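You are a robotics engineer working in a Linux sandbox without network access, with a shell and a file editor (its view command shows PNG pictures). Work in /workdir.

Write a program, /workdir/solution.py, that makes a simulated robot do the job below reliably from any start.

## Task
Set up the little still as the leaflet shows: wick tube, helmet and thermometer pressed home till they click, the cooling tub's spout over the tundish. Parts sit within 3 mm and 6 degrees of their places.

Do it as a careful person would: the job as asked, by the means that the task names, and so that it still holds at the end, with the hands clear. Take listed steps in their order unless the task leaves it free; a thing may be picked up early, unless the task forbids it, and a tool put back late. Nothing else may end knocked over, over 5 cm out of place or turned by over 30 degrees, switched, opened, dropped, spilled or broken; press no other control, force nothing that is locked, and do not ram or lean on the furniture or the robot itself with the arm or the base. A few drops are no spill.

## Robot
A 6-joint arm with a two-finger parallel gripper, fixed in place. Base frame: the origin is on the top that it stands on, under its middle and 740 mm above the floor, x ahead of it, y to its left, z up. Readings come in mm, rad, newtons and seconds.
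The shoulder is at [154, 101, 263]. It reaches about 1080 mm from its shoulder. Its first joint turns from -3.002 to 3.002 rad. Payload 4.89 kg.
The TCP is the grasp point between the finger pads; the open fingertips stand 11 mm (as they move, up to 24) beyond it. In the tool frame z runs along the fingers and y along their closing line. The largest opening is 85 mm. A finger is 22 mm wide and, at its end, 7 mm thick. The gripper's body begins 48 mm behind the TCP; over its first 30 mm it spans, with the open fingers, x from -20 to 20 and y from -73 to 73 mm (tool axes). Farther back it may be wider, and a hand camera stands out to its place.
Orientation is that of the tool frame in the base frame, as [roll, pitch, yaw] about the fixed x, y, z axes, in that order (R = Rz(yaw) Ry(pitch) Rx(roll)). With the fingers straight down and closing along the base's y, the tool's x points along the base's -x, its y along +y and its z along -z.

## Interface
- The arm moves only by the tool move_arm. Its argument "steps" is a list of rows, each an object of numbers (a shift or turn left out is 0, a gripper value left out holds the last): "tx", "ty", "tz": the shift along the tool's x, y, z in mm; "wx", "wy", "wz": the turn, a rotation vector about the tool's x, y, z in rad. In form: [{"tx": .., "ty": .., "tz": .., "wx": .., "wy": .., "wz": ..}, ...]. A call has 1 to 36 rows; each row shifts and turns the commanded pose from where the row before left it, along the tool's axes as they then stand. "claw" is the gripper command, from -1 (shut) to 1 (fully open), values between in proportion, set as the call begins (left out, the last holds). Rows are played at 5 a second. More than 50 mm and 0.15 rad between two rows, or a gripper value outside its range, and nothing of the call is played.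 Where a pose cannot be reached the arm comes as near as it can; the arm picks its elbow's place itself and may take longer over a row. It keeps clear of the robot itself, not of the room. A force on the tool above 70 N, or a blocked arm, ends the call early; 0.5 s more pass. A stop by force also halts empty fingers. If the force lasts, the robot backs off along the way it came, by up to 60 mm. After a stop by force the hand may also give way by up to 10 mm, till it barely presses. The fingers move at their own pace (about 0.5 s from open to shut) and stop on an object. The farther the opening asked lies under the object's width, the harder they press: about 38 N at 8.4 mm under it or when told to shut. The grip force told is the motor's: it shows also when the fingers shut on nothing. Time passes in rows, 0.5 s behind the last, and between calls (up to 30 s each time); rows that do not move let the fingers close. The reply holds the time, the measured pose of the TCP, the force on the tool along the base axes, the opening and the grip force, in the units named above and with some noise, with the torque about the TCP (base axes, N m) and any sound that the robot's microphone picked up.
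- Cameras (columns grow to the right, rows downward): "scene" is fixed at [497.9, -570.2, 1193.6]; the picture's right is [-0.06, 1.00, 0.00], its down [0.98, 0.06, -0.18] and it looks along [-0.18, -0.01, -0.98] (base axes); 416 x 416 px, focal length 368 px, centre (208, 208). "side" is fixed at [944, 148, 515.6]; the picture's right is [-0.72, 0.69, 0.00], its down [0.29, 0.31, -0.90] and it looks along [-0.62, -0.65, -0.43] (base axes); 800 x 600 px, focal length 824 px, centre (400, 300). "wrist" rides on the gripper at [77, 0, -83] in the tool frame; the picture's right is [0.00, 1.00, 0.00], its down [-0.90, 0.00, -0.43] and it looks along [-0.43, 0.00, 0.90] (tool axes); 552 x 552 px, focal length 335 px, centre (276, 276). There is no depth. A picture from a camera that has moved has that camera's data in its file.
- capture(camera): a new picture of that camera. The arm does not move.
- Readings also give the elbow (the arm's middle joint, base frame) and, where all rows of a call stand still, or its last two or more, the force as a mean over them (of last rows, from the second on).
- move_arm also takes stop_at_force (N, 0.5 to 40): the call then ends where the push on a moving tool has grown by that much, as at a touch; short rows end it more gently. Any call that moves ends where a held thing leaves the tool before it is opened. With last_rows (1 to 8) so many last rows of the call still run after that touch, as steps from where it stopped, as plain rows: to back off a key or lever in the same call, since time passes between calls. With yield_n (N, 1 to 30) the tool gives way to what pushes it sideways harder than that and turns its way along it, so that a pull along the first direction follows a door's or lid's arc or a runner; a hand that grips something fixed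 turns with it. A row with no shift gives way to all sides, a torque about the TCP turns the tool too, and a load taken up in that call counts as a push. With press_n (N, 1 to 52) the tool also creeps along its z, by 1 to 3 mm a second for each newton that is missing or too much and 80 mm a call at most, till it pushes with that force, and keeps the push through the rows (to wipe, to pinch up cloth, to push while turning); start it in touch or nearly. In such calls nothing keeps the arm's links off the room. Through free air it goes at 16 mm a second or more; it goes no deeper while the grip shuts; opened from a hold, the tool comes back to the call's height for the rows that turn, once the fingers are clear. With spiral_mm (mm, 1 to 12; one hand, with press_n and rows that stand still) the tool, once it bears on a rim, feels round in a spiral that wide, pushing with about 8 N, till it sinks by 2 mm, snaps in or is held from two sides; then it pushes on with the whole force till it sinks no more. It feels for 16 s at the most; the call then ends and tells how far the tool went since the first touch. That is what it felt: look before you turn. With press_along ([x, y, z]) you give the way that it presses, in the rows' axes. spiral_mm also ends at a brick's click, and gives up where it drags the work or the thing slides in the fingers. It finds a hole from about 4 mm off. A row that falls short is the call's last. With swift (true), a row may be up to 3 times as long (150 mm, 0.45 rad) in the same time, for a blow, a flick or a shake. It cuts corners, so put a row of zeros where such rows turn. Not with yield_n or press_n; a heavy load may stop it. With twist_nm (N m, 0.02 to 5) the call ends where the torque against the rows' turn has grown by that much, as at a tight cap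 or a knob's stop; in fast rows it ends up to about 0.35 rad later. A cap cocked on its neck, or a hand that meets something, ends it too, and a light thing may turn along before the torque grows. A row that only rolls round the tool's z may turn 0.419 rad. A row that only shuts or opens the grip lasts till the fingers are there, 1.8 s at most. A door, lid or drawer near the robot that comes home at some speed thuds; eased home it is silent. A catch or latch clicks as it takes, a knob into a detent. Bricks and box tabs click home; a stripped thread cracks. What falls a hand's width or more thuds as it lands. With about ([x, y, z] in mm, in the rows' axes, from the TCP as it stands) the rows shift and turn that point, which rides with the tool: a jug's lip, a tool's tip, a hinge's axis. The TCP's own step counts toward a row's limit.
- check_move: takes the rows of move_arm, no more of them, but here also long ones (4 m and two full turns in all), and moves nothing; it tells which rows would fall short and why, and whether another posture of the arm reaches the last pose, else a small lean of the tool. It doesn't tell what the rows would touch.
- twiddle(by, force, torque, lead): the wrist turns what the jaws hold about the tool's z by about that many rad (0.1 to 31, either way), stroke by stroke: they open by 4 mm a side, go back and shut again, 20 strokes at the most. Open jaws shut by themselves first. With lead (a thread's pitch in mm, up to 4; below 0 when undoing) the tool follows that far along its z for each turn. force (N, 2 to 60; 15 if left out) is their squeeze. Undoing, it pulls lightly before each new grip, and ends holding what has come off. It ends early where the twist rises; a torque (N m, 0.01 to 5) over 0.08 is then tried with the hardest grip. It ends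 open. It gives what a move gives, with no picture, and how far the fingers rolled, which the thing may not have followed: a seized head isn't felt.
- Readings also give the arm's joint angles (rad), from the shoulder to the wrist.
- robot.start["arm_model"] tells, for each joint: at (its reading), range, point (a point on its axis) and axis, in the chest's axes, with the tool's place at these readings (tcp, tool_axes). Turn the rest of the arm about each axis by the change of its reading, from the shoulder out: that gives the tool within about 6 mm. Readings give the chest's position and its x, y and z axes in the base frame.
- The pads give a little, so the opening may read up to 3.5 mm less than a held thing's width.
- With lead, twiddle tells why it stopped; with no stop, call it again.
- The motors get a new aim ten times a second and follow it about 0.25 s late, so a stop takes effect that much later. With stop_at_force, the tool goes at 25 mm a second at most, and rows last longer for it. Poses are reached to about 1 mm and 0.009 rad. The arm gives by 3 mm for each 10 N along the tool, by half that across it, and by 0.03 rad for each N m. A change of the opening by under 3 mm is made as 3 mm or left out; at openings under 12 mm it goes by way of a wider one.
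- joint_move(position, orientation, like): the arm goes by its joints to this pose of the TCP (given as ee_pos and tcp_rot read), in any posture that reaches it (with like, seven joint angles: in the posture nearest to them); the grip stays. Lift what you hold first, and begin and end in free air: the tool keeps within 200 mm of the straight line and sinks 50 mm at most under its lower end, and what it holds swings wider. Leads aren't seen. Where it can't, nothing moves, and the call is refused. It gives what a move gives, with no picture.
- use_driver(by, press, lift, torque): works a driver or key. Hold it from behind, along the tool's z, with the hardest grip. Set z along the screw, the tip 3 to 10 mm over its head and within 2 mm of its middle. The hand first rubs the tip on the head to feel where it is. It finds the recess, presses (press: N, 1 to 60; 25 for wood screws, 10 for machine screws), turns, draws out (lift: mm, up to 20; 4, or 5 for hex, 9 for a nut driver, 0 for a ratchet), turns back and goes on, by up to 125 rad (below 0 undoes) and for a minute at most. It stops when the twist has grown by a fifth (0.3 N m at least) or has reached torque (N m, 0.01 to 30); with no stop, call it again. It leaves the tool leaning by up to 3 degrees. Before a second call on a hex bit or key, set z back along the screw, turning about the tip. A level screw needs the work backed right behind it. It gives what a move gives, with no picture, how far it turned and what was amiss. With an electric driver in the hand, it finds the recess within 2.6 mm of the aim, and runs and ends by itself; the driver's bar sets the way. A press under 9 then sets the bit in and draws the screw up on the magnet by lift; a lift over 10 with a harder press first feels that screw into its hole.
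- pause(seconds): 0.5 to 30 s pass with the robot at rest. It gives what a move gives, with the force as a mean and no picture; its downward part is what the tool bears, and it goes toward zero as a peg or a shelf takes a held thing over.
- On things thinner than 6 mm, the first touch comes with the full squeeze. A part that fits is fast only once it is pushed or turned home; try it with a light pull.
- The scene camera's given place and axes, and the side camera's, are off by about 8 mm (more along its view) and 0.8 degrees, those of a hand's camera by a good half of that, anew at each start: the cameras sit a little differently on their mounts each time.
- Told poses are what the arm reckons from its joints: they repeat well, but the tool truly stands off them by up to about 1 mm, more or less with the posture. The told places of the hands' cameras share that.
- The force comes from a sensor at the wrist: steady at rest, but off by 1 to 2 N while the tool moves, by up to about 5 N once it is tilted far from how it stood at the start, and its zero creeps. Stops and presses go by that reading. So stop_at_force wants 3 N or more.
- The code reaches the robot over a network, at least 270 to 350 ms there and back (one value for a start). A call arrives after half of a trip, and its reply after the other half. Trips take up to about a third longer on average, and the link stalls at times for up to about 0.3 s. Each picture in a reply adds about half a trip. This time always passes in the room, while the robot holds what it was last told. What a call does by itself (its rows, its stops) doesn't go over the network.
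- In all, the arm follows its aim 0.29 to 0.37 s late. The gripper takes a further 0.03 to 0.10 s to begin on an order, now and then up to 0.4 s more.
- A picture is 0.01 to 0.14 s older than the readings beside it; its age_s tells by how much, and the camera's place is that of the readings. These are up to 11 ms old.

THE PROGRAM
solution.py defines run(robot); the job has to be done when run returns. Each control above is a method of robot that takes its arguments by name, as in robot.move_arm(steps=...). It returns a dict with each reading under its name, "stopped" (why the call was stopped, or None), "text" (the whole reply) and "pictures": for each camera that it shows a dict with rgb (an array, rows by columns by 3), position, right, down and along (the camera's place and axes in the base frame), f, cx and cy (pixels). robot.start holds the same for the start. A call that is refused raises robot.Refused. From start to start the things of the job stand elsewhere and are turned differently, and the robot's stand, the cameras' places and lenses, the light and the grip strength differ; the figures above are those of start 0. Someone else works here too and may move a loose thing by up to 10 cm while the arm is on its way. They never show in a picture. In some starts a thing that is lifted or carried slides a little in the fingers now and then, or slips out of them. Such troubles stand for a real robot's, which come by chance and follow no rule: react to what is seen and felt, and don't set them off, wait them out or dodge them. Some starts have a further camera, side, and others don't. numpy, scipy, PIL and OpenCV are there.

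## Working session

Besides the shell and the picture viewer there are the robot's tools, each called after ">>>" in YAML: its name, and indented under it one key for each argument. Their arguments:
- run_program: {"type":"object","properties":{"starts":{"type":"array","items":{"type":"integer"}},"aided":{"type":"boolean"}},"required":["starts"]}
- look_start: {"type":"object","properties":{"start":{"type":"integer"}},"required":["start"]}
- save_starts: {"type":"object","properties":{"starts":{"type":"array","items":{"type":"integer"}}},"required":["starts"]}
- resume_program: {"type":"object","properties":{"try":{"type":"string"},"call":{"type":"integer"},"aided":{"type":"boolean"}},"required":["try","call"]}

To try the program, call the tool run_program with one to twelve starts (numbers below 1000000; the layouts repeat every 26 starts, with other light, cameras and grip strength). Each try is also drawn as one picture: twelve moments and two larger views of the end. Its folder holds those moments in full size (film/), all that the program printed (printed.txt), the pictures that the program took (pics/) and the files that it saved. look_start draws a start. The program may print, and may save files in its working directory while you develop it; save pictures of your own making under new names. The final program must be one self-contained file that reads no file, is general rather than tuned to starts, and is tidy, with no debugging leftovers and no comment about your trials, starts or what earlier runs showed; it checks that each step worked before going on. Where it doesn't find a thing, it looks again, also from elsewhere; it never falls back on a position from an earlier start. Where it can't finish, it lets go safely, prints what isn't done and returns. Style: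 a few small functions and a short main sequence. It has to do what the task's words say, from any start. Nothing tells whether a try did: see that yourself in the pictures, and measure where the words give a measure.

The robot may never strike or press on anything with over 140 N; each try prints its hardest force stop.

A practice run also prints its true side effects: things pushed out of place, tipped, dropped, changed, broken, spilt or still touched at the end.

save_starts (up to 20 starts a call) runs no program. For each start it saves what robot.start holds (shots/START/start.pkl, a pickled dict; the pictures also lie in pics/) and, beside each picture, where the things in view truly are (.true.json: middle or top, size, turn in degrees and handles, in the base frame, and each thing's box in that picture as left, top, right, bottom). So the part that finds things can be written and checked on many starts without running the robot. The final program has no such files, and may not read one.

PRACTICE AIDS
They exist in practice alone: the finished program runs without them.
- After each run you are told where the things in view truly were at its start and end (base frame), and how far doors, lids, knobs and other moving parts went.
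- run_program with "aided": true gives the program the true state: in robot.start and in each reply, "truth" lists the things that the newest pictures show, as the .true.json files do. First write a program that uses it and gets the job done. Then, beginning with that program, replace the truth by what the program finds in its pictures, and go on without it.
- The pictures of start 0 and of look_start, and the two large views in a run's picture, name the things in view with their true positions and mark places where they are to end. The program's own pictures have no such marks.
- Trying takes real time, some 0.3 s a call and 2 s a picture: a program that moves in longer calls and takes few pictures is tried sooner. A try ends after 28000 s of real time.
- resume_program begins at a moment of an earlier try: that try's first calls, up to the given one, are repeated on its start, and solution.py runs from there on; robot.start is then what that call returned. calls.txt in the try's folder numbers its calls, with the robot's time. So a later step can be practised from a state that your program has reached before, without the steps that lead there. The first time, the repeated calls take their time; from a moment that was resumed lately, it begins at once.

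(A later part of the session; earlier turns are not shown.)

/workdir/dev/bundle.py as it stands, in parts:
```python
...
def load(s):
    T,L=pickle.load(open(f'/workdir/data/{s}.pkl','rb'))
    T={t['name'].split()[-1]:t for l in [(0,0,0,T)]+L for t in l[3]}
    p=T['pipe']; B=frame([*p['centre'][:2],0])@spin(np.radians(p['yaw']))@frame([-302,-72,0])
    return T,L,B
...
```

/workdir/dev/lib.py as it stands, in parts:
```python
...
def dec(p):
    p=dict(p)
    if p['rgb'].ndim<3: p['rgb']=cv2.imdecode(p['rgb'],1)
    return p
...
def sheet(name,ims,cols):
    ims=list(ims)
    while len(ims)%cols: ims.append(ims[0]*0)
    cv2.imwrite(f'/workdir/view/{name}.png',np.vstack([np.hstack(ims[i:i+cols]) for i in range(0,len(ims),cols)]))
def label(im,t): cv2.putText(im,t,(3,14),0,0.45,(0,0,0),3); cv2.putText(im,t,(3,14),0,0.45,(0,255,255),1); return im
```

```bash
cd /workdir; cat src/d_view.py src/f_arm.py src/g_plan.py src/h_move.py
```

```text
# ---------------------------------------------------------------- pictures

TWISTS = np.diag([1, 1, 1, 0.03, 0.03, 0.03])
ON_TABLE = TWISTS[[0, 1, 5]]


def sample(image, pixels):
    """Bilinear samples of an image at (..., 2) pixel places; 0 outside of it."""
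    places = pixels.reshape(-1, pixels.shape[-2], 2).astype(np.float32)
    values = cv2.remap(image, places, None, cv2.INTER_LINEAR)
    return values.reshape(pixels.shape[:-1] + image.shape[2:])


def edge_field(rgb):
    """Edge strength, 0 to 1 whatever the contrast, as a vector at twice the edge's angle."""
    lab = cv2.cvtColor(rgb.astype(np.float32) / 255, cv2.COLOR_RGB2Lab)
    lab = np.dstack([cv2.GaussianBlur(lab[..., 0], (0, 0), 0.6), 1.3 * cv2.GaussianBlur(lab[..., 1:], (0, 0), 0.9)])
    gx, gy = (cv2.Scharr(lab, -1, dx, 1 - dx) / 32 for dx in (1, 0))
    field = np.dstack([(gx * gx - gy * gy).sum(2), 2 * (gx * gy).sum(2)])
    size = np.sqrt(np.hypot(field[..., 0], field[..., 1]))
    local = cv2.GaussianBlur(cv2.dilate(size, np.ones((3, 3))), (0, 0), 1.5)
    return field / (local[..., None] ** 2 + 1.5 ** 2)


class View:
    """One picture, with its camera's pose and the maps that models are matched against."""

    def __init__(self, picture, mount=None, opening=None):
        self.rgb, self.focal = picture["rgb"], picture["f"]
        self.centre = np.array([picture["cx"], picture["cy"]]) - 0.5
        self.told = frame(picture["position"])
        self.told[:3, :3] = Rotation.from_matrix(np.transpose([picture[k] for k in ("right", "down", "along")])).as_matrix()
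        self.mount = np.eye(4) if mount is None else mount
        self.edges = edge_field(self.rgb)
        self.free = np.ones(self.rgb.shape[:2], np.float32)
        if opening is not None:
            self.blank_hand(opening)

    def blank_hand(self, opening):
        """Takes the gripper out of the picture."""
        boxes = hand_boxes(opening)[:6]
        for corners in box_corners(boxes):
            pixels = self.pixels(apply(inverse(LENS @ self.mount), corners))
            cv2.fillConvexPoly(self.free, cv2.convexHull(np.clip(pixels, -4000, 4000).astype(np.int32)), 0)
        self.free = cv2.erode(self.free, np.ones((5, 5)))

    @property
    def pose(self):
        return self.told @ self.mount

    def pixels(self, points):
        """Where points in the camera's own frame show."""
        return self.focal * points[..., :2] / np.maximum(points[..., 2:], 1) + self.centre

    def project(self, points):
        return self.pixels(apply(inverse(self.pose), points))

    def scale(self, point):
        """Pixels to the mm at a point."""
        return self.focal / np.linalg.norm(point - self.pose[:3, 3])

    def open_to(self, points, others):
        """Which points show in this picture, past the gripper and the other things."""
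        seen = sample(self.free, self.project(points)[None])[0] > 0.99
        for other in others:
            back = inverse(other.pose)
            local, eye = apply(back, points), apply(back, self.pose[:3, 3])
            miss = np.linalg.norm(np.cross(other.shape.middle - local, unit(eye - local)), axis=1)
            near = seen & (miss < other.shape.reach)
            if near.any():
                seen[near] = ~other.shape.hides(local[near] + 1.5 * unit(eye - local[near]), eye)
        return seen

    def outline(self, shape, pose, others, count):
        """A placed shape's outline points that show, their normals in the picture, and their share."""
        points, runs = shape.outline(apply(inverse(pose), self.pose[:3, 3]), count)
        points, runs = apply(pose, points), runs @ pose[:3, :3].T
        seen = self.open_to(points, others) if len(points) else []
        points, runs = points[seen], runs[seen]
        along = unit(self.project(points + 0.1 * runs) - self.project(points))
        return points, along[:, ::-1] * (1, -1), np.mean(seen) if len(points) else 0.0


def edge_match(field, pixels, normals):
    """How well the edges at these pixels run across the normals, -1 to 1."""
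    doubled = np.c_[normals[:, 0] ** 2 - normals[:, 1] ** 2, 2 * normals[:, 0] * normals[:, 1]]
    return np.sum(sample(field, pixels) * doubled, axis=-1)


def edge_targets(view, points, normals, span):
    """For each outline point, the best edge within `span` pixels across it, and its strength."""
    offsets = np.linspace(-1.5, 1.5, 25) * span
    pixels = view.project(points)
    match = edge_match(view.edges, pixels + offsets[:, None, None] * normals, normals)
    peaks = (match[1:-1] >= match[:-2]) & (match[1:-1] >= match[2:])
    merit = peaks * match[1:-1] * np.exp(-0.5 * (offsets[1:-1, None] / span) ** 2)
    best, each = merit.argmax(0), np.arange(len(points))
    before, top, after = (match[best + k, each] for k in range(3))
    shift = np.clip(0.5 * (after - before) / (2 * top - before - after + 1e-6), -0.5, 0.5)
    offset = offsets[best + 1] + shift * (offsets[1] - offsets[0])
    return pixels + offset[:, None] * normals, np.clip(merit.max(0), 0, 0.7)


def robust_step(misses, weights, size, softness, damping):
    """The parameters that minimise `misses(parameters)`, outliers weighted down."""
    base = misses(np.zeros(size))
    slope = np.transpose([(misses(0.01 * row) - base) / 0.01 for row in np.eye(size)])
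    step = np.zeros(size)
    for _ in range(4):
        pull = slope.T * weights / (1 + ((base + slope @ step) / softness) ** 2)
        step = -np.linalg.solve(pull @ slope + np.diag(damping * np.ones(size)), pull @ base)
    return step


def nudged(pose, twist, about):
    """A pose shifted by twist[:3] and turned by twist[3:] (base axes) about a point."""
    return frame(about + twist[:3], twist[3:]) @ frame(-about) @ pose


def fit(shape, pose, views, freedoms, others=(), spans=(4, 3, 2, 1.5, 1, 1), count=300):
    """Moves a shape onto the pictures' edges; `freedoms` are the twists that it may follow."""
    for span in spans:
        about, pairs = apply(pose, shape.middle), []
        for view in views:
            points, normals, _ = view.outline(shape, pose, others, count)
            if len(points) > 8:
                pairs.append((view, points, normals, *edge_targets(view, points, normals, span)))
        if not pairs:
            break

        def misses(step):
            move = nudged(np.eye(4), step @ freedoms, about)
            return np.concatenate([np.sum((view.project(apply(move, points)) - targets) * normals, axis=1)
                                   for view, points, normals, targets, _ in pairs])

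        weights = np.concatenate([pair[4] for pair in pairs])
        pose = nudged(pose, robust_step(misses, weights, len(freedoms), span / 2, 0.3) @ freedoms, about)
    return pose


def calibrate(shape, pose, views, spans, others=()):
    """Fits a shape's place on the table together with the camera mount that the views share."""
    mount = views[0].mount
    for span in spans:
        about, pairs = apply(pose, shape.middle), []
        for view in views:
            points, normals, _ = view.outline(shape, pose, others, 900)
            if len(points) > 8:
                pairs.append((view, points, normals, *edge_targets(view, points, normals, span)))

        def moved(step):
            return nudged(np.eye(4), step[:3] @ ON_TABLE, about), mount @ frame(step[3:6], step[6:] / 300)

        def misses(step):
            move, seat = moved(step)
            return np.concatenate([np.sum((view.pixels(apply(inverse(view.told @ seat) @ move, points)) - targets) * normals, axis=1)
                                   for view, points, normals, targets, _ in pairs])

        move, mount = moved(robust_step(misses, np.concatenate([pair[4] for pair in pairs]), 9, span / 2, 0.3))
        pose = move @ pose
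        for view in views:
            view.mount = mount
    return pose, mount


# ---------------------------------------------------------------- the arm's geometry

SHOULDER = np.array([60.0, 0.0, 263.0])
UPPER_ARM, FOREARM, WRIST_ASIDE, WRIST_AHEAD, HAND = 425.0, 392.0, 134.0, 100.0, 242.0
JOINT_LOW = np.array([-2.9, -0.9, 0.2, -1.05, 0.35, -2.9])
JOINT_HIGH = np.array([2.9, 1.9, 2.72, 4.6, 2.8, 2.9])
WIDE = 85.0
LENS = frame((77.1, 0, -83.6)) @ pitch(-np.arcsin(0.43)) @ spin(np.pi / 2)


def arm_chain(joints):
    """The tool's pose at these joint angles, and the places of the joints from the elbow out."""
    swing, shoulder, elbow, wrist, side, roll = joints
    upper = frame(SHOULDER) @ spin(swing) @ pitch(shoulder)
    fore = upper @ frame((0, 7, UPPER_ARM)) @ pitch(elbow)
    first = fore @ frame((0, 0, FOREARM)) @ pitch(-wrist)
    second = first @ frame((0, WRIST_ASIDE - 7, 0))
    third = second @ frame((WRIST_AHEAD, 0, 0), (-side, 0, 0))
    tool = third @ frame(turn=(-np.pi / 2, 0, 0)) @ frame((0, 0, HAND)) @ spin(roll + np.pi)
    return tool, np.array([pose[:3, 3] for pose in (fore @ frame((0, 130, 0)), fore, first, second, third, backed(tool, 160))])


def arm_joints(tool, slack=0.0):
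    """The elbow-up joint angles for a tool pose, or None where it is out of comfortable reach."""
    x, y, z = apply(tool, (0, 0, -HAND)) - SHOULDER
    if np.hypot(x, y) < WRIST_ASIDE + 20:
        return None
    swing = wrap(np.arctan2(y, x) - np.arcsin(WRIST_ASIDE / np.hypot(x, y)))
    axes = spin(-swing)[:3, :3] @ tool[:3, :3]
    side, lean = np.arccos(axes[1, 2]), np.arctan2(-axes[0, 2], -axes[2, 2])
    out = np.sqrt(x * x + y * y - WRIST_ASIDE ** 2) - WRIST_AHEAD * np.cos(lean)
    high = z + WRIST_AHEAD * np.sin(lean)
    bend = (out ** 2 + high ** 2 - UPPER_ARM ** 2 - FOREARM ** 2) / (2 * UPPER_ARM * FOREARM)
    if abs(bend) > 1:
        return None
    elbow = np.arccos(bend)
    shoulder = np.arctan2(out, high) - np.arctan2(FOREARM * np.sin(elbow), UPPER_ARM + FOREARM * bend)
    ahead = np.array([np.cos(lean), 0, -np.sin(lean)]) @ axes
    joints = np.array([swing, shoulder, elbow, shoulder + elbow - lean, side, np.arctan2(ahead[1], -ahead[0])])
    return joints if np.all((joints > JOINT_LOW - slack) & (joints < JOINT_HIGH + slack)) else None


def fingertip(opening):
    """How far the fingertips stand beyond the tool point."""
    return np.interp(opening, (0, 15, 30, 50, 70, 85), (23.9, 24.3, 23.8, 21.0, 16.3, 11.0))


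def hand_boxes(opening):
    """(low corner, high corner) of the boxes that make up the hand's +y half, in the tool frame."""
    gap, tip = opening / 2, fingertip(opening)
    return np.array([[(-8, gap, tip - 38), (8, gap + 7.5, tip)],
                     [(-11, gap, tip - 38), (11, gap + 7.5, tip - 2.5)],
                     [(-7.5, gap, tip - 38), (7.5, gap + 15, tip - 7)],
                     [(-14, gap, tip - 48), (14, gap + 21, tip - 38)],
                     [(-20, gap - 6, -95), (20, gap + 33, tip - 48)],
                     [(-20, 0, -95), (20, 45, -48)],
                     [(-38, 0, -150), (38, 55, -78)],
                     [(20, 0, -115), (102, 22, -66)]])


def box_corners(boxes):
    """The corners of the hand's boxes, on both sides."""
    picks = np.array(list(itertools.product((0, 1), repeat=3)))
    corners = boxes[:, picks, np.arange(3)]
    return np.vstack([corners, corners * (1, -1, 1)])


@lru_cache
def hand_balls(opening):
    """Balls (x, y, z, radius) that cover the hand's surface, in the tool frame."""
    groups = []
    for (low, high), step, radius in zip(hand_boxes(opening), (3, 3, 4, 6, 8, 10, 10, 10), (0, 0, 0, 2, 4, 5, 6, 6)):
        axes = [np.linspace(a, b, int((b - a) / step) + 2) for a, b in zip(low, high)]
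        grid = np.stack(np.meshgrid(*axes), axis=-1).reshape(-1, 3)
        skin = grid[((grid == low) | (grid == high)).any(axis=1)]
        groups.append(np.c_[skin, np.full(len(skin), radius)])
    return np.vstack(groups + [group * (1, -1, 1, 1) for group in groups])


def arm_balls(joints):
    """Balls that cover the elbow, the forearm and the wrist, with a margin."""
    housing, elbow, *wrist = arm_chain(joints)[1]
    centres = np.vstack([housing, np.linspace(elbow, wrist[0], 7), wrist[1:], (wrist[-2] + wrist[-1]) / 2])
    return np.c_[centres, [85, 80] + [66] * 6 + [68, 64, 52, 56]]


def placed(pose, balls):
    return np.c_[apply(pose, balls[:, :3]), balls[:, 3]]


def gaps(balls, things):
    """How far the balls stay from the table, and from each of the things near them."""
    centres, radii = balls[:, :3], balls[:, 3]
    low, high = centres.min(0) - radii.max(), centres.max(0) + radii.max()
    found = [np.min(centres[:, 2] - radii)]
    for thing in things:
        middle, reach = thing.middle, thing.shape.reach + 25
        if np.linalg.norm(middle - np.clip(middle, low, high)) < reach:
            back = inverse(thing.pose)
            local = apply(back, centres)
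            span = (thing.shape.middle - thing.shape.low + 25) + radii[:, None]
            near = np.all(np.abs(local - thing.shape.middle) < span, axis=1)
            found.append(np.min(thing.shape.distance(local[near]) - radii[near], initial=25))
    return np.array(found)


# ---------------------------------------------------------------- choosing grasps and paths

PLAY = 13.0         # the jaws open this much wider than what they take
HOVER = 65.0        # the hand looks at a part from this far behind its grasp
LIFT = 28.0
MARGIN = 14.0       # kept from everything while under way


@dataclass
class Plan:
    cost: float
    width: float
    pick: np.ndarray = None     # the tool's pose as it takes the part
    goal: np.ndarray = None     # the part's pose as it is let go


def load_balls(shape, pose):
    return np.c_[apply(pose, shape.cloud), np.zeros(len(shape.cloud))]


def body_gaps(tool, opening, things):
    """The gaps round the hand and the arm; a negative one where the pose is out of reach."""
    joints = arm_joints(tool, 0.05)
    if joints is None:
        return np.array([-1.0])
    return np.r_[gaps(placed(tool, hand_balls(round(opening))), things), gaps(arm_balls(joints), things)]


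def tightness(found):
    return np.sum(7 * np.exp(-found / 3)) if found.min() > 1 else np.inf


def posture_cost(tool, start):
    """How awkward a tool pose is, coming from the joint angles `start`."""
    joints = arm_joints(tool)
    if joints is None or tool[2, 2] > 0.3:
        return np.inf
    margin = np.minimum(joints - JOINT_LOW, JOINT_HIGH - joints)
    slant = 4 * np.arccos(-tool[2, 2]) ** 2 + 6 * abs(tool[2, 1])
    return slant + np.sum(3 * np.exp(-margin / 0.1)) + 0.3 * abs(joints[5] - start[5])


def cheapest(options, bounds, extra, limit):
    """The option with the least bound + extra(option) under the limit, and that sum."""
    best = None
    for index in np.argsort(bounds):
        if bounds[index] >= limit:
            break
        cost = bounds[index] + extra(options[index])
        if cost < limit:
            best, limit = options[index], cost
    return best, np.inf if best is None else limit


def access_cost(tool, width, things, lift):
    """How tight it is to come to this pose along the fingers, to shut them, and to lift."""
    opening, worst = min(width + PLAY, WIDE), 0.0
    steps = [(backed(tool, distance), opening) for distance in (0, HOVER, 15, 35)]
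    for pose, gap in steps + [(raised(tool, height), width) for height in (0, lift / 2, lift)]:
        worst = max(worst, tightness(body_gaps(pose, gap, things)))
        if worst == np.inf:
            break
    return worst


def grasps(part):
    """Ways to hold a part: (the tool's pose in its frame, its width there, how loose that hold is)."""
    for number, (grip, width) in enumerate(part.grips):
        for lean, depth, aside in itertools.product(np.radians(np.arange(-180, 180, 15)), (10, 6, 3), (0, -5, 5)):
            tool = grip @ pitch(np.pi + lean) @ frame((aside, 0, depth - fingertip(width)))
            yield tool, width, 0.25 * (10 - depth) + 0.5 * abs(aside) + 2 * (width != part.grips[0][1])


def fits_in_hand(part, grasp, width):
    """Whether only the pads touch the part."""
    for pose, opening in ((grasp, width + 5), (backed(grasp, 12), width + PLAY), (backed(grasp, 30), width + PLAY)):
        balls = placed(pose, hand_balls(round(opening)))
        if np.min(part.shape.distance(balls[:, :3]) - balls[:, 3]) < 1.2:
            return False
    return True


def likenesses(part, pose):
    """The poses in which a part looks as it does in this one."""
    return [pose @ spin(2 * np.pi * k / part.fold) for k in range(part.fold)]


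def plan_move(part, goals, things, joints, lift):
    """The best way to take a part from where it lies to one of the goals, or None."""
    starts, best = likenesses(part, part.pose), Plan(40.0, 0.0)
    options = list(grasps(part))
    downs = [np.array([pose[2, :3] for pose in poses]) for poses in (starts, goals)]
    slants = [np.arccos(np.clip(-down @ np.transpose([option[0][:3, 2] for option in options]), -1, 1)).min(0) for down in downs]
    bounds = np.array([option[2] for option in options]) + 4 * slants[0] ** 2 + 4 * slants[1] ** 2
    for index in np.argsort(bounds):
        grasp, width, looseness = options[index]
        if bounds[index] > best.cost - 1.5:
            break
        if not fits_in_hand(part, grasp, width):
            continue
        picks = [start @ grasp for start in starts]
        pick, taking = cheapest(picks, [posture_cost(tool, joints) for tool in picks],
                                lambda tool: access_cost(tool, width, things, LIFT), best.cost - looseness)
        if pick is None:
            continue
        goal, setting = cheapest(goals, [posture_cost(goal @ grasp, arm_joints(pick)) for goal in goals],
                                 lambda goal: access_cost(goal @ grasp, width, things, lift), best.cost - looseness - taking)
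        if goal is not None:
            best = Plan(looseness + taking + setting, width, pick, goal @ inverse(pick @ inverse(grasp)) @ part.pose)
    return None if best.pick is None else best


def straight(start, goal):
    turn = turn_between(start, goal)
    return lambda s: frame(s * (goal[:3, 3] - start[:3, 3])) @ start @ frame(turn=s * turn)


def sweep(start, goal):
    """The way that turns all joints evenly."""
    first, last = arm_joints(start, 0.1), arm_joints(goal, 0.1)
    return lambda s: arm_chain(first + s * (last - first))[0]


def strides(way, step):
    """How many steps of this length a way takes; turning counts by the sweep of the hand."""
    poses = [way(s) for s in np.linspace(0, 1, 9)]
    return int(8 * max(max(np.multiply(apart(a, b), (1, 320))) for a, b in zip(poses, poses[1:])) / step) + 1


def is_clear(way, room, need):
    shares = np.linspace(0, 1, strides(way, 18) + 1)
    return all(room(way(s)) >= need for s in np.random.default_rng(0).permutation(shares))


def stairs(pose, room):
    """The poses that can be reached straight up from this one and have room to move off from."""
    need, found = np.clip(room(pose) - 2, 1.2, 6), [pose]
    while len(found) < 12 and found[-1][2, 3] < 400:
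        higher = raised(found[-1], 20 + 4 * len(found))
        if not is_clear(straight(found[-1], higher), room, need):
            break
        found.append(higher)
    return [step for step in found if room(step) >= MARGIN]


def find_route(start, goal, room):
    """The lowest of the ways up, across and down along which `room(tool)` stays wide enough."""
    if apart(start, goal)[1] < 0.3 and is_clear(straight(start, goal), room, np.clip(room(start) - 2, 4, MARGIN)):
        return [straight(start, goal)]
    pairs = itertools.product(stairs(start, room), stairs(goal, room))
    for up, over in sorted(pairs, key=lambda pair: pair[0][2, 3] + pair[1][2, 3]):
        if is_clear(sweep(up, over), room, MARGIN - 1):
            return [straight(start, up), sweep(up, over), straight(over, goal)]
    return None


# ---------------------------------------------------------------- moving

class Arm:
    """The robot, what it holds, and the things that it knows of."""

    def __init__(self, robot, things):
        self.robot, self.reply, self.things = robot, robot.start, things
        self.opening = WIDE
        self.load = self.in_hand = None
        self.mount = np.eye(4)

    @property
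    def tool(self):
        return frame(self.reply["ee_pos"], Rotation.from_euler("xyz", self.reply["tcp_rot"]).as_rotvec())

    @property
    def joints(self):
        return np.delete(self.reply["joint angles"], 2)

    def others(self, *left_out):
        return [thing for thing in self.things if thing.pose is not None and thing not in left_out]

    def room(self, tool):
        """The least gap round the arm and its load at a tool pose."""
        things = self.others(self.load)
        gap = body_gaps(tool, self.opening, things).min()
        if self.load and gap > 0:
            gap = min(gap, gaps(load_balls(self.load.shape, tool @ self.in_hand), things).min())
        return gap

    def play(self, poses, **options):
        """Plays the steps between the poses; tells why they stopped early, if they did."""
        steps = [(*(inverse(a) @ b)[:3, 3], *turn_between(a, b)) for a, b in zip(poses, poses[1:])]
        rows = [dict(zip(("tx", "ty", "tz", "wx", "wy", "wz"), map(float, step))) for step in steps]
        for first in range(0, len(rows), 36):
            self.reply = self.robot.move_arm(steps=rows[first:first + 36], **options)
            if self.load:
                self.load.pose = self.tool @ self.in_hand
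            if self.reply["stopped"]:
                break
        return self.reply["stopped"]

    def follow(self, way):
        """Runs along a way, easing in and out."""
        count = int(1.6 * strides(way, 30 if self.load else 44)) + 1
        shares = (1 - np.cos(np.linspace(0, np.pi, count + 1))) / 2
        stopped = self.play([way(s) for s in shares])
        if stopped:
            raise Trouble(f"the arm was stopped: {stopped}")

    def settle(self, goal, within=0.25):
        """Takes out what is left between the tool and its goal."""
        for _ in range(4):
            distance, angle = apart(self.tool, goal)
            if distance < within and angle < within / 100:
                return
            if distance > 25:
                break
            self.follow(straight(self.tool, goal))
        if apart(self.tool, goal)[0] > within + 1.5:
            raise Trouble("the arm does not get there")

    def travel(self, goal, within=3.0):
        route = find_route(self.tool, goal, self.room)
        if route is None:
            raise Trouble("there is no free way")
        for way in route:
            if strides(way, 1) > 1:
                self.follow(way)
        self.settle(goal, within)

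    def feel(self, goal, force, step=3.0):
        """Goes straight to the goal, stopping at a touch; tells whether there was one."""
        way = straight(self.tool, goal)
        return self.play([way(s) for s in np.linspace(0, 1, strides(way, step) + 1)], stop_at_force=force)

    def jaws(self, opening):
        self.opening = min(opening, WIDE)
        self.play([np.eye(4)] * 4, claw=2 * self.opening / WIDE - 1)

    def look(self):
        picture = self.robot.capture(camera="wrist")["pictures"]["wrist"]
        return View(picture, self.mount, self.opening)

    def look_at(self, point, distance, earlier=(), slope=1.13, side=None):
        """A view of a point, from a free spot away from the earlier ones."""
        options, costs = [], []
        for turn, rise in itertools.product(np.radians(np.arange(0, 360, 20)), (1.5, 1.3, 1.13, 0.95, 0.8)):
            camera = frame(point) @ spin(turn) @ pitch(-rise - np.pi / 2) @ frame((0, 0, -distance), (0, 0, -np.pi / 2))
            alike = sum(np.exp(-np.linalg.norm(camera[:3, 2] - unit(point - view.pose[:3, 3])) / 0.3) for view in earlier)
            aside = 0 if side is None else 3 * abs(wrap(turn - side))
            options.append(camera @ inverse(LENS))
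            costs.append(posture_cost(options[-1], self.joints) + 8 * abs(rise - slope) + 12 * alike + aside)
        tool, _ = cheapest(options, costs, lambda tool: 0 if self.room(tool) > MARGIN + 4 else np.inf, np.inf)
        if tool is None:
            raise Trouble("there is no spot to look from")
        self.travel(tool, 10)
        return self.look()
```

```bash
cd /workdir; cat dev/exp1.py dev/lib.py dev/bundle.py dev/h1.py dev/plan1.py dev/build.sh; ls -la data logs runs | head -80
```

```text
import pickle,time
LOG=[]
class Spy:
    def __init__(s,r): s.r=r; s.start=r.start; s.Refused=r.Refused; s.truth={t['name'].split()[-1]:t for t in r.start.get('truth',[])}; s.last=r.start; s.n=0; s.tag=''
    def move_arm(s,**k):
        s.n+=1; s.last=r=s.r.move_arm(**k)
        if r['stopped'] or 'press_n' in k or 'heard' in r['text']: print('   #',s.n,[a for a in k if a not in('steps','press_along')],' | '.join(l.split(';')[0] for l in r['text'].split('\n') if not l.startswith(('chest','joint','elbow','tcp_rot','time','ee_pos','wrist_f','torque','grip_f','mean'))),[x for x in r if x not in s.start])
        return r
    def capture(s,**k):
        s.n+=1; c=s.r.capture(**k); s.truth.update({t['name'].split()[-1]:t for t in c.get('truth',[])})
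        for p in c['pictures'].values():
            p=dict(p); p['rgb']=cv2.imencode('.jpg',p['rgb'],[1,95,cv2.IMWRITE_JPEG_SAMPLING_FACTOR,cv2.IMWRITE_JPEG_SAMPLING_FACTOR_444])[1]
            LOG.append((s.tag,p,{k:v for k,v in s.last.items() if k!='pictures'},c.get('truth')))
        return c
def truepose(n,t):
    P=frame([*t['centre'][:2],t['foot_top_z'][0]])@spin(np.radians(t['yaw']))
    if n=='tub': P=P@frame([0,17,0])@spin(-np.pi/2)
    if n=='pipe': P=P@frame([-79.5,0,0])
    return P
def tn(p): return {'wick tube':'tube','swan neck':'pipe'}.get(p.name,p.name)
def tool_twists(tool,rows): return np.array([np.r_[tool[:3,:3]@r[:3],tool[:3,:3]@r[3:]] for r in TWISTS[rows]])
def run(robot):
    try: go(Spy(robot))
    finally: pickle.dump(LOG,open('log.pkl','wb'))
def go(robot):
    np.set_printoptions(precision=1,suppress=True)
    board=Thing('board',board_shape()); parts=still_parts(board); rack=Thing('rack',rack_shape()); leaf=Thing('leaflet',leaflet_shape()); stand=Thing('stand',stand_shape(),pose=np.eye(4)); wall=Thing('wall',wall_shape())
    arm=Arm(robot,parts+[board,rack,leaf,stand,wall]); T=robot.truth
    rack.pose=raised(truepose('pipe',T['pipe']),-8); board.pose=rack.pose@frame((-226.4,-73,0)); wall.pose=board.pose@frame((0,460,0))
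    def known():
        for p in parts:
            if tn(p) in T and p not in done: p.pose=truepose(tn(p),T[tn(p)])
        if 'leaflet' in T: leaf.pose=frame([*T['leaflet']['centre'][:2],0])@spin(np.radians(T['leaflet']['yaw']))
    done=[]; a=heading(board.pose[:3,0]); robot.tag='high'
    V=[arm.look_at(board.middle,480,slope=1.4,side=a+2.5)]; known(); robot.tag='cal'
    for k,x in enumerate((70,-70,-70,70)): V.append(arm.look_at(apply(board.pose,(x,0,30)),260,slope=(1.13,1.3)[k%2],side=a+np.pi/4+k*np.pi/2)); known()
    board.pose,arm.mount=calibrate(board.shape,board.pose,V,(10,10,8,6,4,3,2,1.5,1,1))
    print('mount',arm.mount[:3,3],'board',board.pose[:3,3])
    for p in parts:
        t0=time.time(); print('==',p.name)
        G=frame(apply(p.base.pose,p.seat))@spin(a+(p.facing or 0)); fr=ON_TABLE if p.fold!=ROUND else ON_TABLE[:2]
        for k in range(3):
            known(); pl=plan_move(p,likenesses(p,G),arm.others(p),arm.joints,p.entry+12); old=p.pose
            arm.jaws(pl.width+PLAY); arm.travel(backed(pl.pick,HOVER),1); robot.tag=p.name+' hover'; v=arm.look(); known()
            if apart(old,p.pose)[0]<3: break
            print('MOVED',old[:3,3],p.pose[:3,3])
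        grasp=inverse(old)@pl.pick
        p.pose=fit(p.shape,old,[v],fr,arm.others(p),count=500); pick=p.pose@grasp
        arm.settle(backed(pick,HOVER)); arm.feel(pick,6,5); arm.settle(pick); robot.tag=p.name+' open'; arm.look()
        print('pick',p.pose[:3,3],T[tn(p)]['centre'],'tilt',round(np.degrees(np.pi-tilt_of(pick))))
        arm.jaws(0); arm.opening=pl.width; arm.load,arm.in_hand=p,inverse(arm.tool)@p.pose; arm.in_hand[1,3]=inverse(grasp)[1,3]
        print('grip',arm.reply['gripper_width'],arm.reply['wrist_force'])
        arm.follow(straight(arm.tool,raised(arm.tool,LIFT))); robot.tag=p.name+' lifted'; v=arm.look()
        def measure(v):
            P=fit(p.shape,p.pose,[v],tool_twists(arm.tool,[0,1,2,3,4]+([5] if p.fold!=ROUND else [])),count=500); d=inverse(arm.tool)@P
            print('  in hand',d[:3,3]-arm.in_hand[:3,3],np.degrees(arm.in_hand[:3,:3]@turn_between(arm.in_hand,d)),arm.reply['wrist_force'],T[tn(p)]['tilt'],T[tn(p)]['foot_top_z'],p.pose[2,3].round(1)); return d
        measure(v)
        arm.travel(raised(pl.goal,p.entry+20)@inverse(arm.in_hand),0.3); robot.tag=p.name+' over'; v=arm.look(); d=measure(v)
        if p.fold!=ROUND: arm.in_hand=d
        tool=pl.goal@inverse(arm.in_hand)
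        arm.settle(raised(tool,p.entry+4),.2); hit=arm.feel(raised(tool,-6),7,2)
        print('  down',(arm.tool-tool)[:3,3],arm.reply['wrist_force'],arm.reply['torque'])
        down=list(-arm.tool[2,:3])
        if (arm.tool-tool)[2,3]>max(2.5,p.entry*.5) and not p.clicks:
            arm.play([np.eye(4)]*6,press_n=12,spiral_mm=4,press_along=down); print('  spiral',(arm.tool-tool)[:3,3])
        if p.clicks:
            arm.play([np.eye(4)]*12,press_n=48,press_along=down); print('  pressed',(arm.tool-tool)[:3,3],arm.reply['wrist_force'])
            arm.play([np.eye(4)]*10,press_n=3,press_along=down); print('  eased',(arm.tool-tool)[:3,3],arm.reply['wrist_force'])
        arm.load=None; arm.jaws(pl.width+PLAY); arm.follow(straight(arm.tool,backed(arm.tool,HOVER))); robot.tag=p.name+' set'; V=[arm.look()]
        done.append(p); p.pose=pl.goal; V.append(arm.look_at(p.middle,200,V)); 
        p.pose=fit(p.shape,pl.goal,V,TWISTS[[0,1,2,3,4]+([5] if p.fold!=ROUND else [])],arm.others(p),count=500)
        print('  set',p.pose[:3,3]-pl.goal[:3,3],np.degrees(turn_between(pl.goal,p.pose)),pl.goal[:3,3],[T[tn(p)][k] for k in ('centre','yaw','tilt','foot_top_z')],round(time.time()-t0))
        p.pose=frame(p.pose[:3,3])@spin(heading(p.pose[:3,0]))
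    arm.follow(straight(arm.tool,raised(arm.tool,40)))
import pickle,sys,glob,time,json
for _f in sorted(glob.glob('/workdir/src/*.py')): exec(compile(open(_f).read(),_f,'exec'))
def dec(p):
    p=dict(p)
    if p['rgb'].ndim<3: p['rgb']=cv2.imdecode(p['rgb'],1)
    return p
def toolof(r):
    T=np.eye(4); T[:3,:3]=Rotation.from_euler('xyz',r['tcp_rot']).as_matrix(); T[:3,3]=r['ee_pos']; return T
def crop(view,items,size=400,pad=1.15,centre=None,h=None,others=()):
    """items: [(shape,pose)]"""
    sh,po=items[0]
    c=view.project(apply(po,sh.middle)) if centre is None else np.array(centre,float)
    if h is None: h=max(12,sh.reach*view.scale(apply(po,sh.middle))*pad)
    k=size/2/h
    M=np.array([[k,0,size/2-k*c[0]],[0,k,size/2-k*c[1]]])
    im=np.ascontiguousarray(cv2.warpAffine(view.rgb,M,(size,size),flags=cv2.INTER_CUBIC)[...,::-1])
    for sh,po in items:
        pts,_,_=view.outline(sh,po,others,int(300+sh.reach*4))
        for u in (view.project(pts)-c)*k+size/2: cv2.circle(im,tuple(np.round(u).astype(int)),1,(255,255,0),-1 if size>300 else 0) if size>300 else cv2.line(im,tuple(np.round(u).astype(int)),tuple(np.round(u).astype(int)),(255,255,0))
    return im
def sheet(name,ims,cols):
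    ims=list(ims)
    while len(ims)%cols: ims.append(ims[0]*0)
    cv2.imwrite(f'/workdir/view/{name}.png',np.vstack([np.hstack(ims[i:i+cols]) for i in range(0,len(ims),cols)]))
def label(im,t): cv2.putText(im,t,(3,14),0,0.45,(0,0,0),3); cv2.putText(im,t,(3,14),0,0.45,(0,255,255),1); return im
exec(open('/workdir/dev/lib.py').read())
from scipy.spatial import cKDTree
import inspect
def defaults(f): return {k:p.default for k,p in inspect.signature(f).parameters.items()}
def tune(make,par,obs,free,spans=(2,1.5,1,1),mounts=False,count=1200,prior=0.5):
    """obs: list of [pose, views, freedoms]; poses (and mounts) refitted jointly"""
    par=dict(par); n=len(free)
    for span in spans:
        jit={k:v+1e-2*np.sin(i*7.1+1) for i,(k,v) in enumerate(par.items())}
        sh=make(**jit); alt=[]
        for k in free:
            s2=make(**{**jit,k:jit[k]+1e-4}); alt.append((s2.at,None if len(s2.at)==len(sh.at) else cKDTree(s2.at)))
        own=cKDTree(sh.at)
        H=np.eye(n)*prior; g=np.zeros(n); res=[]; back=[]
        for o in obs:
            Js=[];Rs=[];Ws=[]; about=apply(o[0],sh.middle)
            for v in o[1]:
                pts,nrm,_=v.outline(sh,o[0],o[3] if len(o)>3 and isinstance(o[3],list) else (),count)
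                if len(pts)<20: continue
                tg,w=edge_targets(v,pts,nrm,span); u=v.project(pts); r=np.sum((u-tg)*nrm,1); loc=apply(inverse(o[0]),pts)
                J=[]; i0=own.query(loc)[1]
                for at,tr in alt:
                    if tr is None: q=at[i0]
                    else: d,i=tr.query(loc); q=at[i]
                    q=np.where((np.linalg.norm(q-loc,axis=1)<1e-2)[:,None],q,loc)
                    J.append(np.sum((v.project(apply(o[0],q))-u)*nrm,1)/1e-4)
                for tw in o[2]: J.append(np.sum((v.project(apply(nudged(np.eye(4),tw*1e-3,about),pts))-u)*nrm,1)/1e-3)
                if mounts:
                    for e in np.eye(6)*1e-3: J.append(np.sum((v.pixels(apply(inverse(v.pose@frame(e[:3],e[3:]/300)),pts))-u)*nrm,1)/1e-3)
                Js.append(np.array(J).T);Rs.append(r);Ws.append(w/(1+(r/(span/2))**2))
            if not Js: back.append(None); continue
            J=np.vstack(Js);r=np.concatenate(Rs);w=np.concatenate(Ws); res.append(r[w>.2])
            A=(J.T*w)@J; b=(J.T*w)@r; Ai=np.linalg.inv(A[n:,n:]+np.eye(len(A)-n)*.1); K=A[:n,n:]@Ai
            H+=A[:n,:n]-K@A[n:,:n]; g+=b[:n]-K@b[n:]; back.append((Ai,A[n:,:n],b[n:],about))
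        st=-np.linalg.solve(H,g)
        for o,bk in zip(obs,back):
            if bk is None: continue
            e=-bk[0]@(bk[2]+bk[1]@st); k=len(o[2]); o[0]=nudged(o[0],e[:k]@o[2],bk[3])
            if mounts:
                m=o[1][0].mount@frame(e[k:k+3],e[k+3:]/300)
                for v in o[1]: v.mount=m
        for k,d in zip(free,st): par[k]=jit[k]+d
    print({k:round(float(par[k]),2) for k in free},'rms',np.concatenate(res).std().round(3),flush=True)
    return par
def load(s):
    T,L=pickle.load(open(f'/workdir/data/{s}.pkl','rb'))
    T={t['name'].split()[-1]:t for l in [(0,0,0,T)]+L for t in l[3]}
    p=T['pipe']; B=frame([*p['centre'][:2],0])@spin(np.radians(p['yaw']))@frame([-302,-72,0])
    return T,L,B
def board_make(L=273.9,W=153.1,H=17.5,bv=2,bx=-72.5,by=13,bi=22.6,bo=26.9,bh=22.7,sr=45.9,si=3.4,so=7.8,sh=25.8,sc=1.6,px=87.7,py=13,pi=30.1,po=33.3,ph=99.2,pf=92.2,pb=88.5,fx=87.5,fy=-47.6,fi=19.7,fo=23.1,fh=21.1,c=1.3,pc=1.6,col=13,ft=20.6,fth=29.4,sx=125.3,sy=65.3,scr=4.3,sch=18.5):
    return Shape(slab(L,W,H,BROWN,bevel=bv),ring(bi,bo,H-1,bh,BRASS,(bx,by,0),c),ring(fi,fo,H-1,fh,BRASS,(fx,fy,0),c),
       *[ring(si,so,H-1,sh,BRASS,np.add(a,(bx,by,0)),sc) for a in threefold(sr)],
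       *[lathe([(scr,H-1),(scr,sch),(0,sch)],PALE,(i*sx,j*sy,0)) for i in(1,-1) for j in(1,-1)],
       lathe([(ft,H),(col,fth),(col,pb),(po,pb),(po,ph),(pi+pc,ph),(pi,ph-pc),(pi,pf),(0,pf)],[BROWN]*2+[BRASS]*6,(px,py,0)))
def rack_make(L=224,W=102,H=8,cx=90,cy=-30,h1=62,h2=30,r1=8.5,r2=8.5,x0=-2,x1=55,x2=105,x3=174,y=-56,z0=17,z1=13,z2=17,z3=18,o0=7,o1=8.5,o2=8,o3=8,tx=160):
    return Shape(slab(L,W,H,WOOD,frame((cx,cy,0)),bevel=.5),ring(5,r1,H,h1,WOOD),ring(5,r2,H,h2,WOOD,(tx,0,0)),
       *[ring(o-4.5,o,H,z,WOOD,(x,y,0)) for x,z,o in ((x0,z0,o0),(x1,z1,o1),(x2,z2,o2),(x3,z3,o3))])
NAMES='burner wick trivet boiler sieve helmet flask tundish tub worm pipe thermometer'.split()
def tname(n): return 'tube' if n=='wick' else n
def truepose(n,t):
    P=frame([*t['centre'][:2],t['foot_top_z'][0]])@spin(np.radians(t['yaw']))
    if n=='tub': P=P@frame([0,17,0])@spin(-np.pi/2)
    if n=='pipe': P=P@frame([-79.5,0,0])
    return P
STARTS=(55,56,57,59,60,62,66,68,19,21,23,33,35,74)
def leaf_make(W=420,S=292,lean=.436,y0=-96.5,z0=0):
    return Shape(slab(W,S,2,PALE,frame((0,y0,z0),(np.pi/2-lean,0,0))@frame((0,S/2,-2)),step=4))
exec(open('/workdir/dev/bundle.py').read())
board=Thing('board',board_shape()); parts=still_parts(board); P={p.name:p for p in parts}
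def tn(p): return {'wick tube':'tube','swan neck':'pipe'}.get(p.name,p.name)
def loadlog(s):
    L=pickle.load(open(f'logs/{s}.pkl','rb')); T={}
    for l in L[:5]: T.update({t['name'].split()[-1]:t for t in l[3]})
    try: B,m=pickle.load(open(f'logs/{s}.cal','rb'))
    except FileNotFoundError:
        B=raised(truepose('pipe',T['pipe']),-8)@frame((-226.4,-73,0))
        B,m=calibrate(board.shape,B,[View(dec(l[1]),None,85) for l in L[:5]],(10,10,8,6,4,3,2,1.5,1,1)); pickle.dump((B,m),open(f'logs/{s}.cal','wb'))
    return L,B,m
def tru(l,p): return ([t for t in l[3] if t['name'].endswith(tn(p))]+[None])[0]
if __name__=='__main__':
  L,B,m=loadlog(sys.argv[1]); ims=[]
  for p in parts:
    g={l[0].split()[-1]:l for l in L[::-1] if l[0].startswith(p.name)}
    if 'over' not in g: continue
    v=View(dec(g['open'][1]),m,g['open'][2]['gripper_width']); P0=fit(p.shape,truepose(tn(p),tru(g['open'],p)),[v],ON_TABLE,count=500)
    ih=inverse(toolof(g['open'][2]))@P0
    for k in ('lifted','over'):
        v=View(dec(g[k][1]),m,g[k][2]['gripper_width']); im=crop(v,[(p.shape,toolof(g[k][2])@ih)],size=320,pad=1.25 if p.name!='swan neck' else .9)
        ims.append(label((255*(im/255.)**.7).astype(np.uint8),p.name+' '+k))
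  sheet('g1',ims,6)
exec(open('/workdir/dev/bundle.py').read())
t0=time.time()
board=Thing('board',board_shape()); parts=still_parts(board); rack=Thing('rack',rack_shape()); leaf=Thing('leaflet',leaflet_shape()); stand=Thing('stand',stand_shape(),pose=np.eye(4)); wall=Thing('wall',wall_shape())
print('models',time.time()-t0)
for s in map(int,sys.argv[1:]):
    T={t['name'].split()[-1]:t for f in glob.glob(f'shots/{s}/pics/*.true.json') for t in json.load(open(f))['things']}
    if len([n for n in NAMES if tname(n) in T])<12: print(s,'missing',[n for n in NAMES if tname(n) not in T])
    for n,p in zip(NAMES,parts): p.pose=truepose(n,T[tname(n)]) if tname(n) in T and not T[tname(n)]['tilt'] else None
    if parts[10].pose is None: continue
    board.pose=raised(parts[10].pose,-8)@frame((-226.4,-73,0)); rack.pose=raised(parts[10].pose,-8); wall.pose=board.pose@frame((0,460,0))
    leaf.pose=board.pose@frame((-280,260,0))
    q=np.array([0,0,0,0,0,0.])
    out=[]
    for p in parts:
        at=apply(p.base.pose,p.seat); G=frame(at)@spin(heading(board.pose[:3,0])+(p.facing or 0))
        if p.pose is not None:
            t0=time.time(); th=[t for t in parts+[board,rack,leaf,stand,wall] if t is not p and t.pose is not None]
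            pl=plan_move(p,likenesses(p,G),th,q,p.entry+12)
            if pl is None: out.append(f'{p.name[:4]} NONE'); 
            else:
                ih=inverse(pl.pick)@p.pose
                def room(tool): return min(body_gaps(tool,pl.width,th).min(),gaps(load_balls(p.shape,tool@ih),th).min())
                t1=time.time(); r=find_route(raised(pl.pick,LIFT),raised(pl.goal@inverse(ih),p.entry+15),room)
                out.append(f"{p.name[:4]} {pl.cost:.0f}/{np.degrees(np.pi-tilt_of(pl.pick)):.0f}°/{'X' if r is None else int(r[len(r)//2](.5)[2,3])} {t1-t0:.0f}+{time.time()-t1:.0f}s")
        p.pose=G
    print(s,' | '.join(out),flush=True)
#!/bin/bash
# build.sh [extra files]: concatenates src/*.py (+extras) into solution.py
cd /workdir; cat src/*.py "$@" | python -c "import sys; open('solution.py','w').write(sys.stdin.read().rstrip()+'\n')"; python -m py_compile solution.py && wc -l solution.py
data:
total 52800
drwxr-xr-x  2 agent agent    4096 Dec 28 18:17 .
drwxr-xr-x 12 agent agent    4096 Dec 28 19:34 ..
-rw-r--r--  1 agent agent 2779476 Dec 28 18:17 19.pkl
-rw-r--r--  1 agent agent 3270586 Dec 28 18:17 21.pkl
-rw-r--r--  1 agent agent 4369094 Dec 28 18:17 23.pkl
-rw-r--r--  1 agent agent 4047428 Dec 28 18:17 33.pkl
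-rw-r--r--  1 agent agent 3563444 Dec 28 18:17 35.pkl
-rw-r--r--  1 agent agent 3953842 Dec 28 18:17 55.pkl
-rw-r--r--  1 agent agent 4318838 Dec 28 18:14 56.pkl
-rw-r--r--  1 agent agent 3525174 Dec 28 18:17 57.pkl
-rw-r--r--  1 agent agent 3633525 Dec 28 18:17 59.pkl
-rw-r--r--  1 agent agent 4690876 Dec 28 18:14 60.pkl
-rw-r--r--  1 agent agent 4128208 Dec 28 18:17 62.pkl
-rw-r--r--  1 agent agent 3753457 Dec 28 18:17 66.pkl
-rw-r--r--  1 agent agent 3950106 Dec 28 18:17 68.pkl
-rw-r--r--  1 agent agent 4046257 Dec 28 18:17 74.pkl

logs:
total 40312
drwxr-xr-x  2 agent agent    4096 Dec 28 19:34 .
drwxr-xr-x 12 agent agent    4096 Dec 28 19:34 ..
-rw-r--r--  1 agent agent 5020232 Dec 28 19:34 a0.pkl
-rw-r--r--  1 agent agent 3735060 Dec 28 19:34 a12.pkl
-rw-r--r--  1 agent agent     440 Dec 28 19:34 a26.cal
-rw-r--r--  1 agent agent 9115304 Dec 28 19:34 a26.pkl
-rw-r--r--  1 agent agent 7114879 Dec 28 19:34 a27.pkl
-rw-r--r--  1 agent agent 3436513 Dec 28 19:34 a37.pkl
-rw-r--r--  1 agent agent 4807405 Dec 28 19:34 a39.pkl
-rw-r--r--  1 agent agent 8027541 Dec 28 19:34 a41.pkl

runs:
total 120
drwxr-xr-x 30 agent agent 4096 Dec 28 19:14 .
drwxr-xr-x 12 agent agent 4096 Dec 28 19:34 ..
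drwxr-xr-x  2 agent agent 4096 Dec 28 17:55 003_start27
drwxr-xr-x  2 agent agent 4096 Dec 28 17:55 004_start27
drwxr-xr-x  2 agent agent 4096 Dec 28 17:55 005_start27
drwxr-xr-x  2 agent agent 4096 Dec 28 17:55 006_start12
drwxr-xr-x  2 agent agent 4096 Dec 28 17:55 007_start12
drwxr-xr-x  4 agent agent 4096 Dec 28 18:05 008_start12
drwxr-xr-x  4 agent agent 4096 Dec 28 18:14 009_start56
drwxr-xr-x  4 agent agent 4096 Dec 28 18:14 009_start60
drwxr-xr-x  4 agent agent 4096 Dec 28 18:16 010_start19
drwxr-xr-x  4 agent agent 4096 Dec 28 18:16 010_start21
drwxr-xr-x  4 agent agent 4096 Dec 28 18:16 010_start23
drwxr-xr-x  4 agent agent 4096 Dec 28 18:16 010_start33
drwxr-xr-x  4 agent agent 4096 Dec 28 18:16 010_start35
drwxr-xr-x  4 agent agent 4096 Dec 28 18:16 010_start55
drwxr-xr-x  4 agent agent 4096 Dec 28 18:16 010_start57
drwxr-xr-x  4 agent agent 4096 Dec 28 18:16 010_start59
drwxr-xr-x  4 agent agent 4096 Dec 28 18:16 010_start62
drwxr-xr-x  4 agent agent 4096 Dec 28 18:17 010_start66
drwxr-xr-x  4 agent agent 4096 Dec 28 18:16 010_start68
drwxr-xr-x  4 agent agent 4096 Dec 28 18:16 010_start74
drwxr-xr-x  4 agent agent 4096 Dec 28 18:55 011_start0
drwxr-xr-x  4 agent agent 4096 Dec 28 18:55 011_start12
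drwxr-xr-x  4 agent agent 4096 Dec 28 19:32 012_start26
drwxr-xr-x  4 agent agent 4096 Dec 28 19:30 012_start27
drwxr-xr-x  4 agent agent 4096 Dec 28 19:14 012_start32
drwxr-xr-x  4 agent agent 4096 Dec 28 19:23 012_start37
drwxr-xr-x  4 agent agent 4096 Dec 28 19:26 012_start39
drwxr-xr-x  4 agent agent 4096 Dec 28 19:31 012_start41
```

```bash
cd /workdir; cat dev/collect.py | head -60; cat > dev/v1.py <<'E'
exec(open('/workdir/dev/bundle.py').read())
s=int(sys.argv[1]); T,L,B=load(s)
ims=[label(cv2.resize(dec(l[1])['rgb'][...,::-1].copy(),(400,400),interpolation=cv2.INTER_AREA),l[0]) for l in L[:15]]
sheet('g1',ims,5)
E
python dev/v1.py 60
```

```text
import pickle
def rows_for(poses):
    out=[]
    for a,b in zip(poses,poses[1:]):
        out.append(dict(zip(('tx','ty','tz','wx','wy','wz'),map(float,(*(inverse(a)@b)[:3,3],*turn_between(a,b))))))
    return out
def run(robot):
    log=[]; st={'r':robot.start}
    def tool():
        r=st['r']; return frame(r['ee_pos'],Rotation.from_euler('xyz',r['tcp_rot']).as_rotvec())
    def jmove(q1):
        q0=np.delete(st['r']['joint angles'],2)
        for n in range(2,200):
            P=[arm_chain(q0+(q1-q0)*k/n)[0] for k in range(n+1)]
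            R=rows_for(P)
            if all(np.linalg.norm([r['tx'],r['ty'],r['tz']])<48 and np.linalg.norm([r['wx'],r['wy'],r['wz']])<.145 for r in R): break
        for i in range(0,len(R),36): st['r']=robot.move_arm(steps=R[i:i+36])
    def shot(tag):
        c=robot.capture(camera='wrist'); p=c['pictures']['wrist']
        p['rgb']=cv2.imencode('.jpg',p['rgb'],[1,97,cv2.IMWRITE_JPEG_SAMPLING_FACTOR,cv2.IMWRITE_JPEG_SAMPLING_FACTOR_444])[1]
        log.append((tag,p,{k:v for k,v in st['r'].items() if k!='pictures'},c['truth']))
    T={t['name'].split()[-1]:t for t in robot.start['truth']}
    p=T['pipe']; B=frame([*p['centre'][:2],0])@spin(np.radians(p['yaw']))@frame([-302,-72,0])
    def look(tag,target,dist,az0,el0,zmin=190):
        best=None
        for daz in np.arange(-6,6)*np.pi/6:
            for el in (1.5,1.3,1.12,0.95,0.8):
                cam=frame(target)@spin(az0+daz)@pitch(-el-np.pi/2)@frame([0,0,-dist])@spin(-np.pi/2)
                t=cam@inverse(LENS); q=arm_joints(t)
                if q is None or t[2,3]<zmin: continue
                if t[2,3]<310 and apply(inverse(B),apply(t,box_corners(hand_boxes(85)).reshape(-1,3)))[:,1].max()>170: continue
                cost=abs(daz)+2*abs(el-el0)
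                if best is None or cost<best[0]: best=(cost,q,t)
        if best is None: print('none',tag); return
        jmove(best[1]); e=inverse(best[2])@tool()
        if np.linalg.norm(e[:3,3])>8 or st['r']['stopped']: print(tag,e[:3,3].round(1),st['r']['stopped'],best[1].round(2))
        shot(tag)
    S=robot.start['pictures']['scene']; aim=S['position']-S['along']*S['position'][2]/S['along'][2]
    a=heading(B[:3,0])
    look('high',aim,520,heading(SHOULDER-aim),1.4,320)
    for k in range(4): look('cal',apply(B,[0,0,30]),270,a+np.pi/4+k*np.pi/2,1.12 if k%2 else 1.3,150)
    for y,xs in ((-90,(400,200,0,-200,-400)),(70,(-400,-200,0,200,400))):
        for x in xs: look('survey',apply(B,[x,y,0]),330,a+np.sign(y)*np.pi/2,1.5)
    rng=np.random.default_rng(int(abs(robot.start['ee_pos'][0])*10))
    for n,t in sorted(T.items(),key=lambda e:apply(inverse(B),e[1]['centre'])[0],reverse=True):
        if n=='leaflet': continue
        for k in range(2 if t['tilt'] else 1): look(n,np.array(t['centre']),250 if t['centre'][2]<25 else 240,rng.uniform(0,6.28),1.12,135)
    pickle.dump((robot.start['truth'],log),open('log.pkl','wb'))
```

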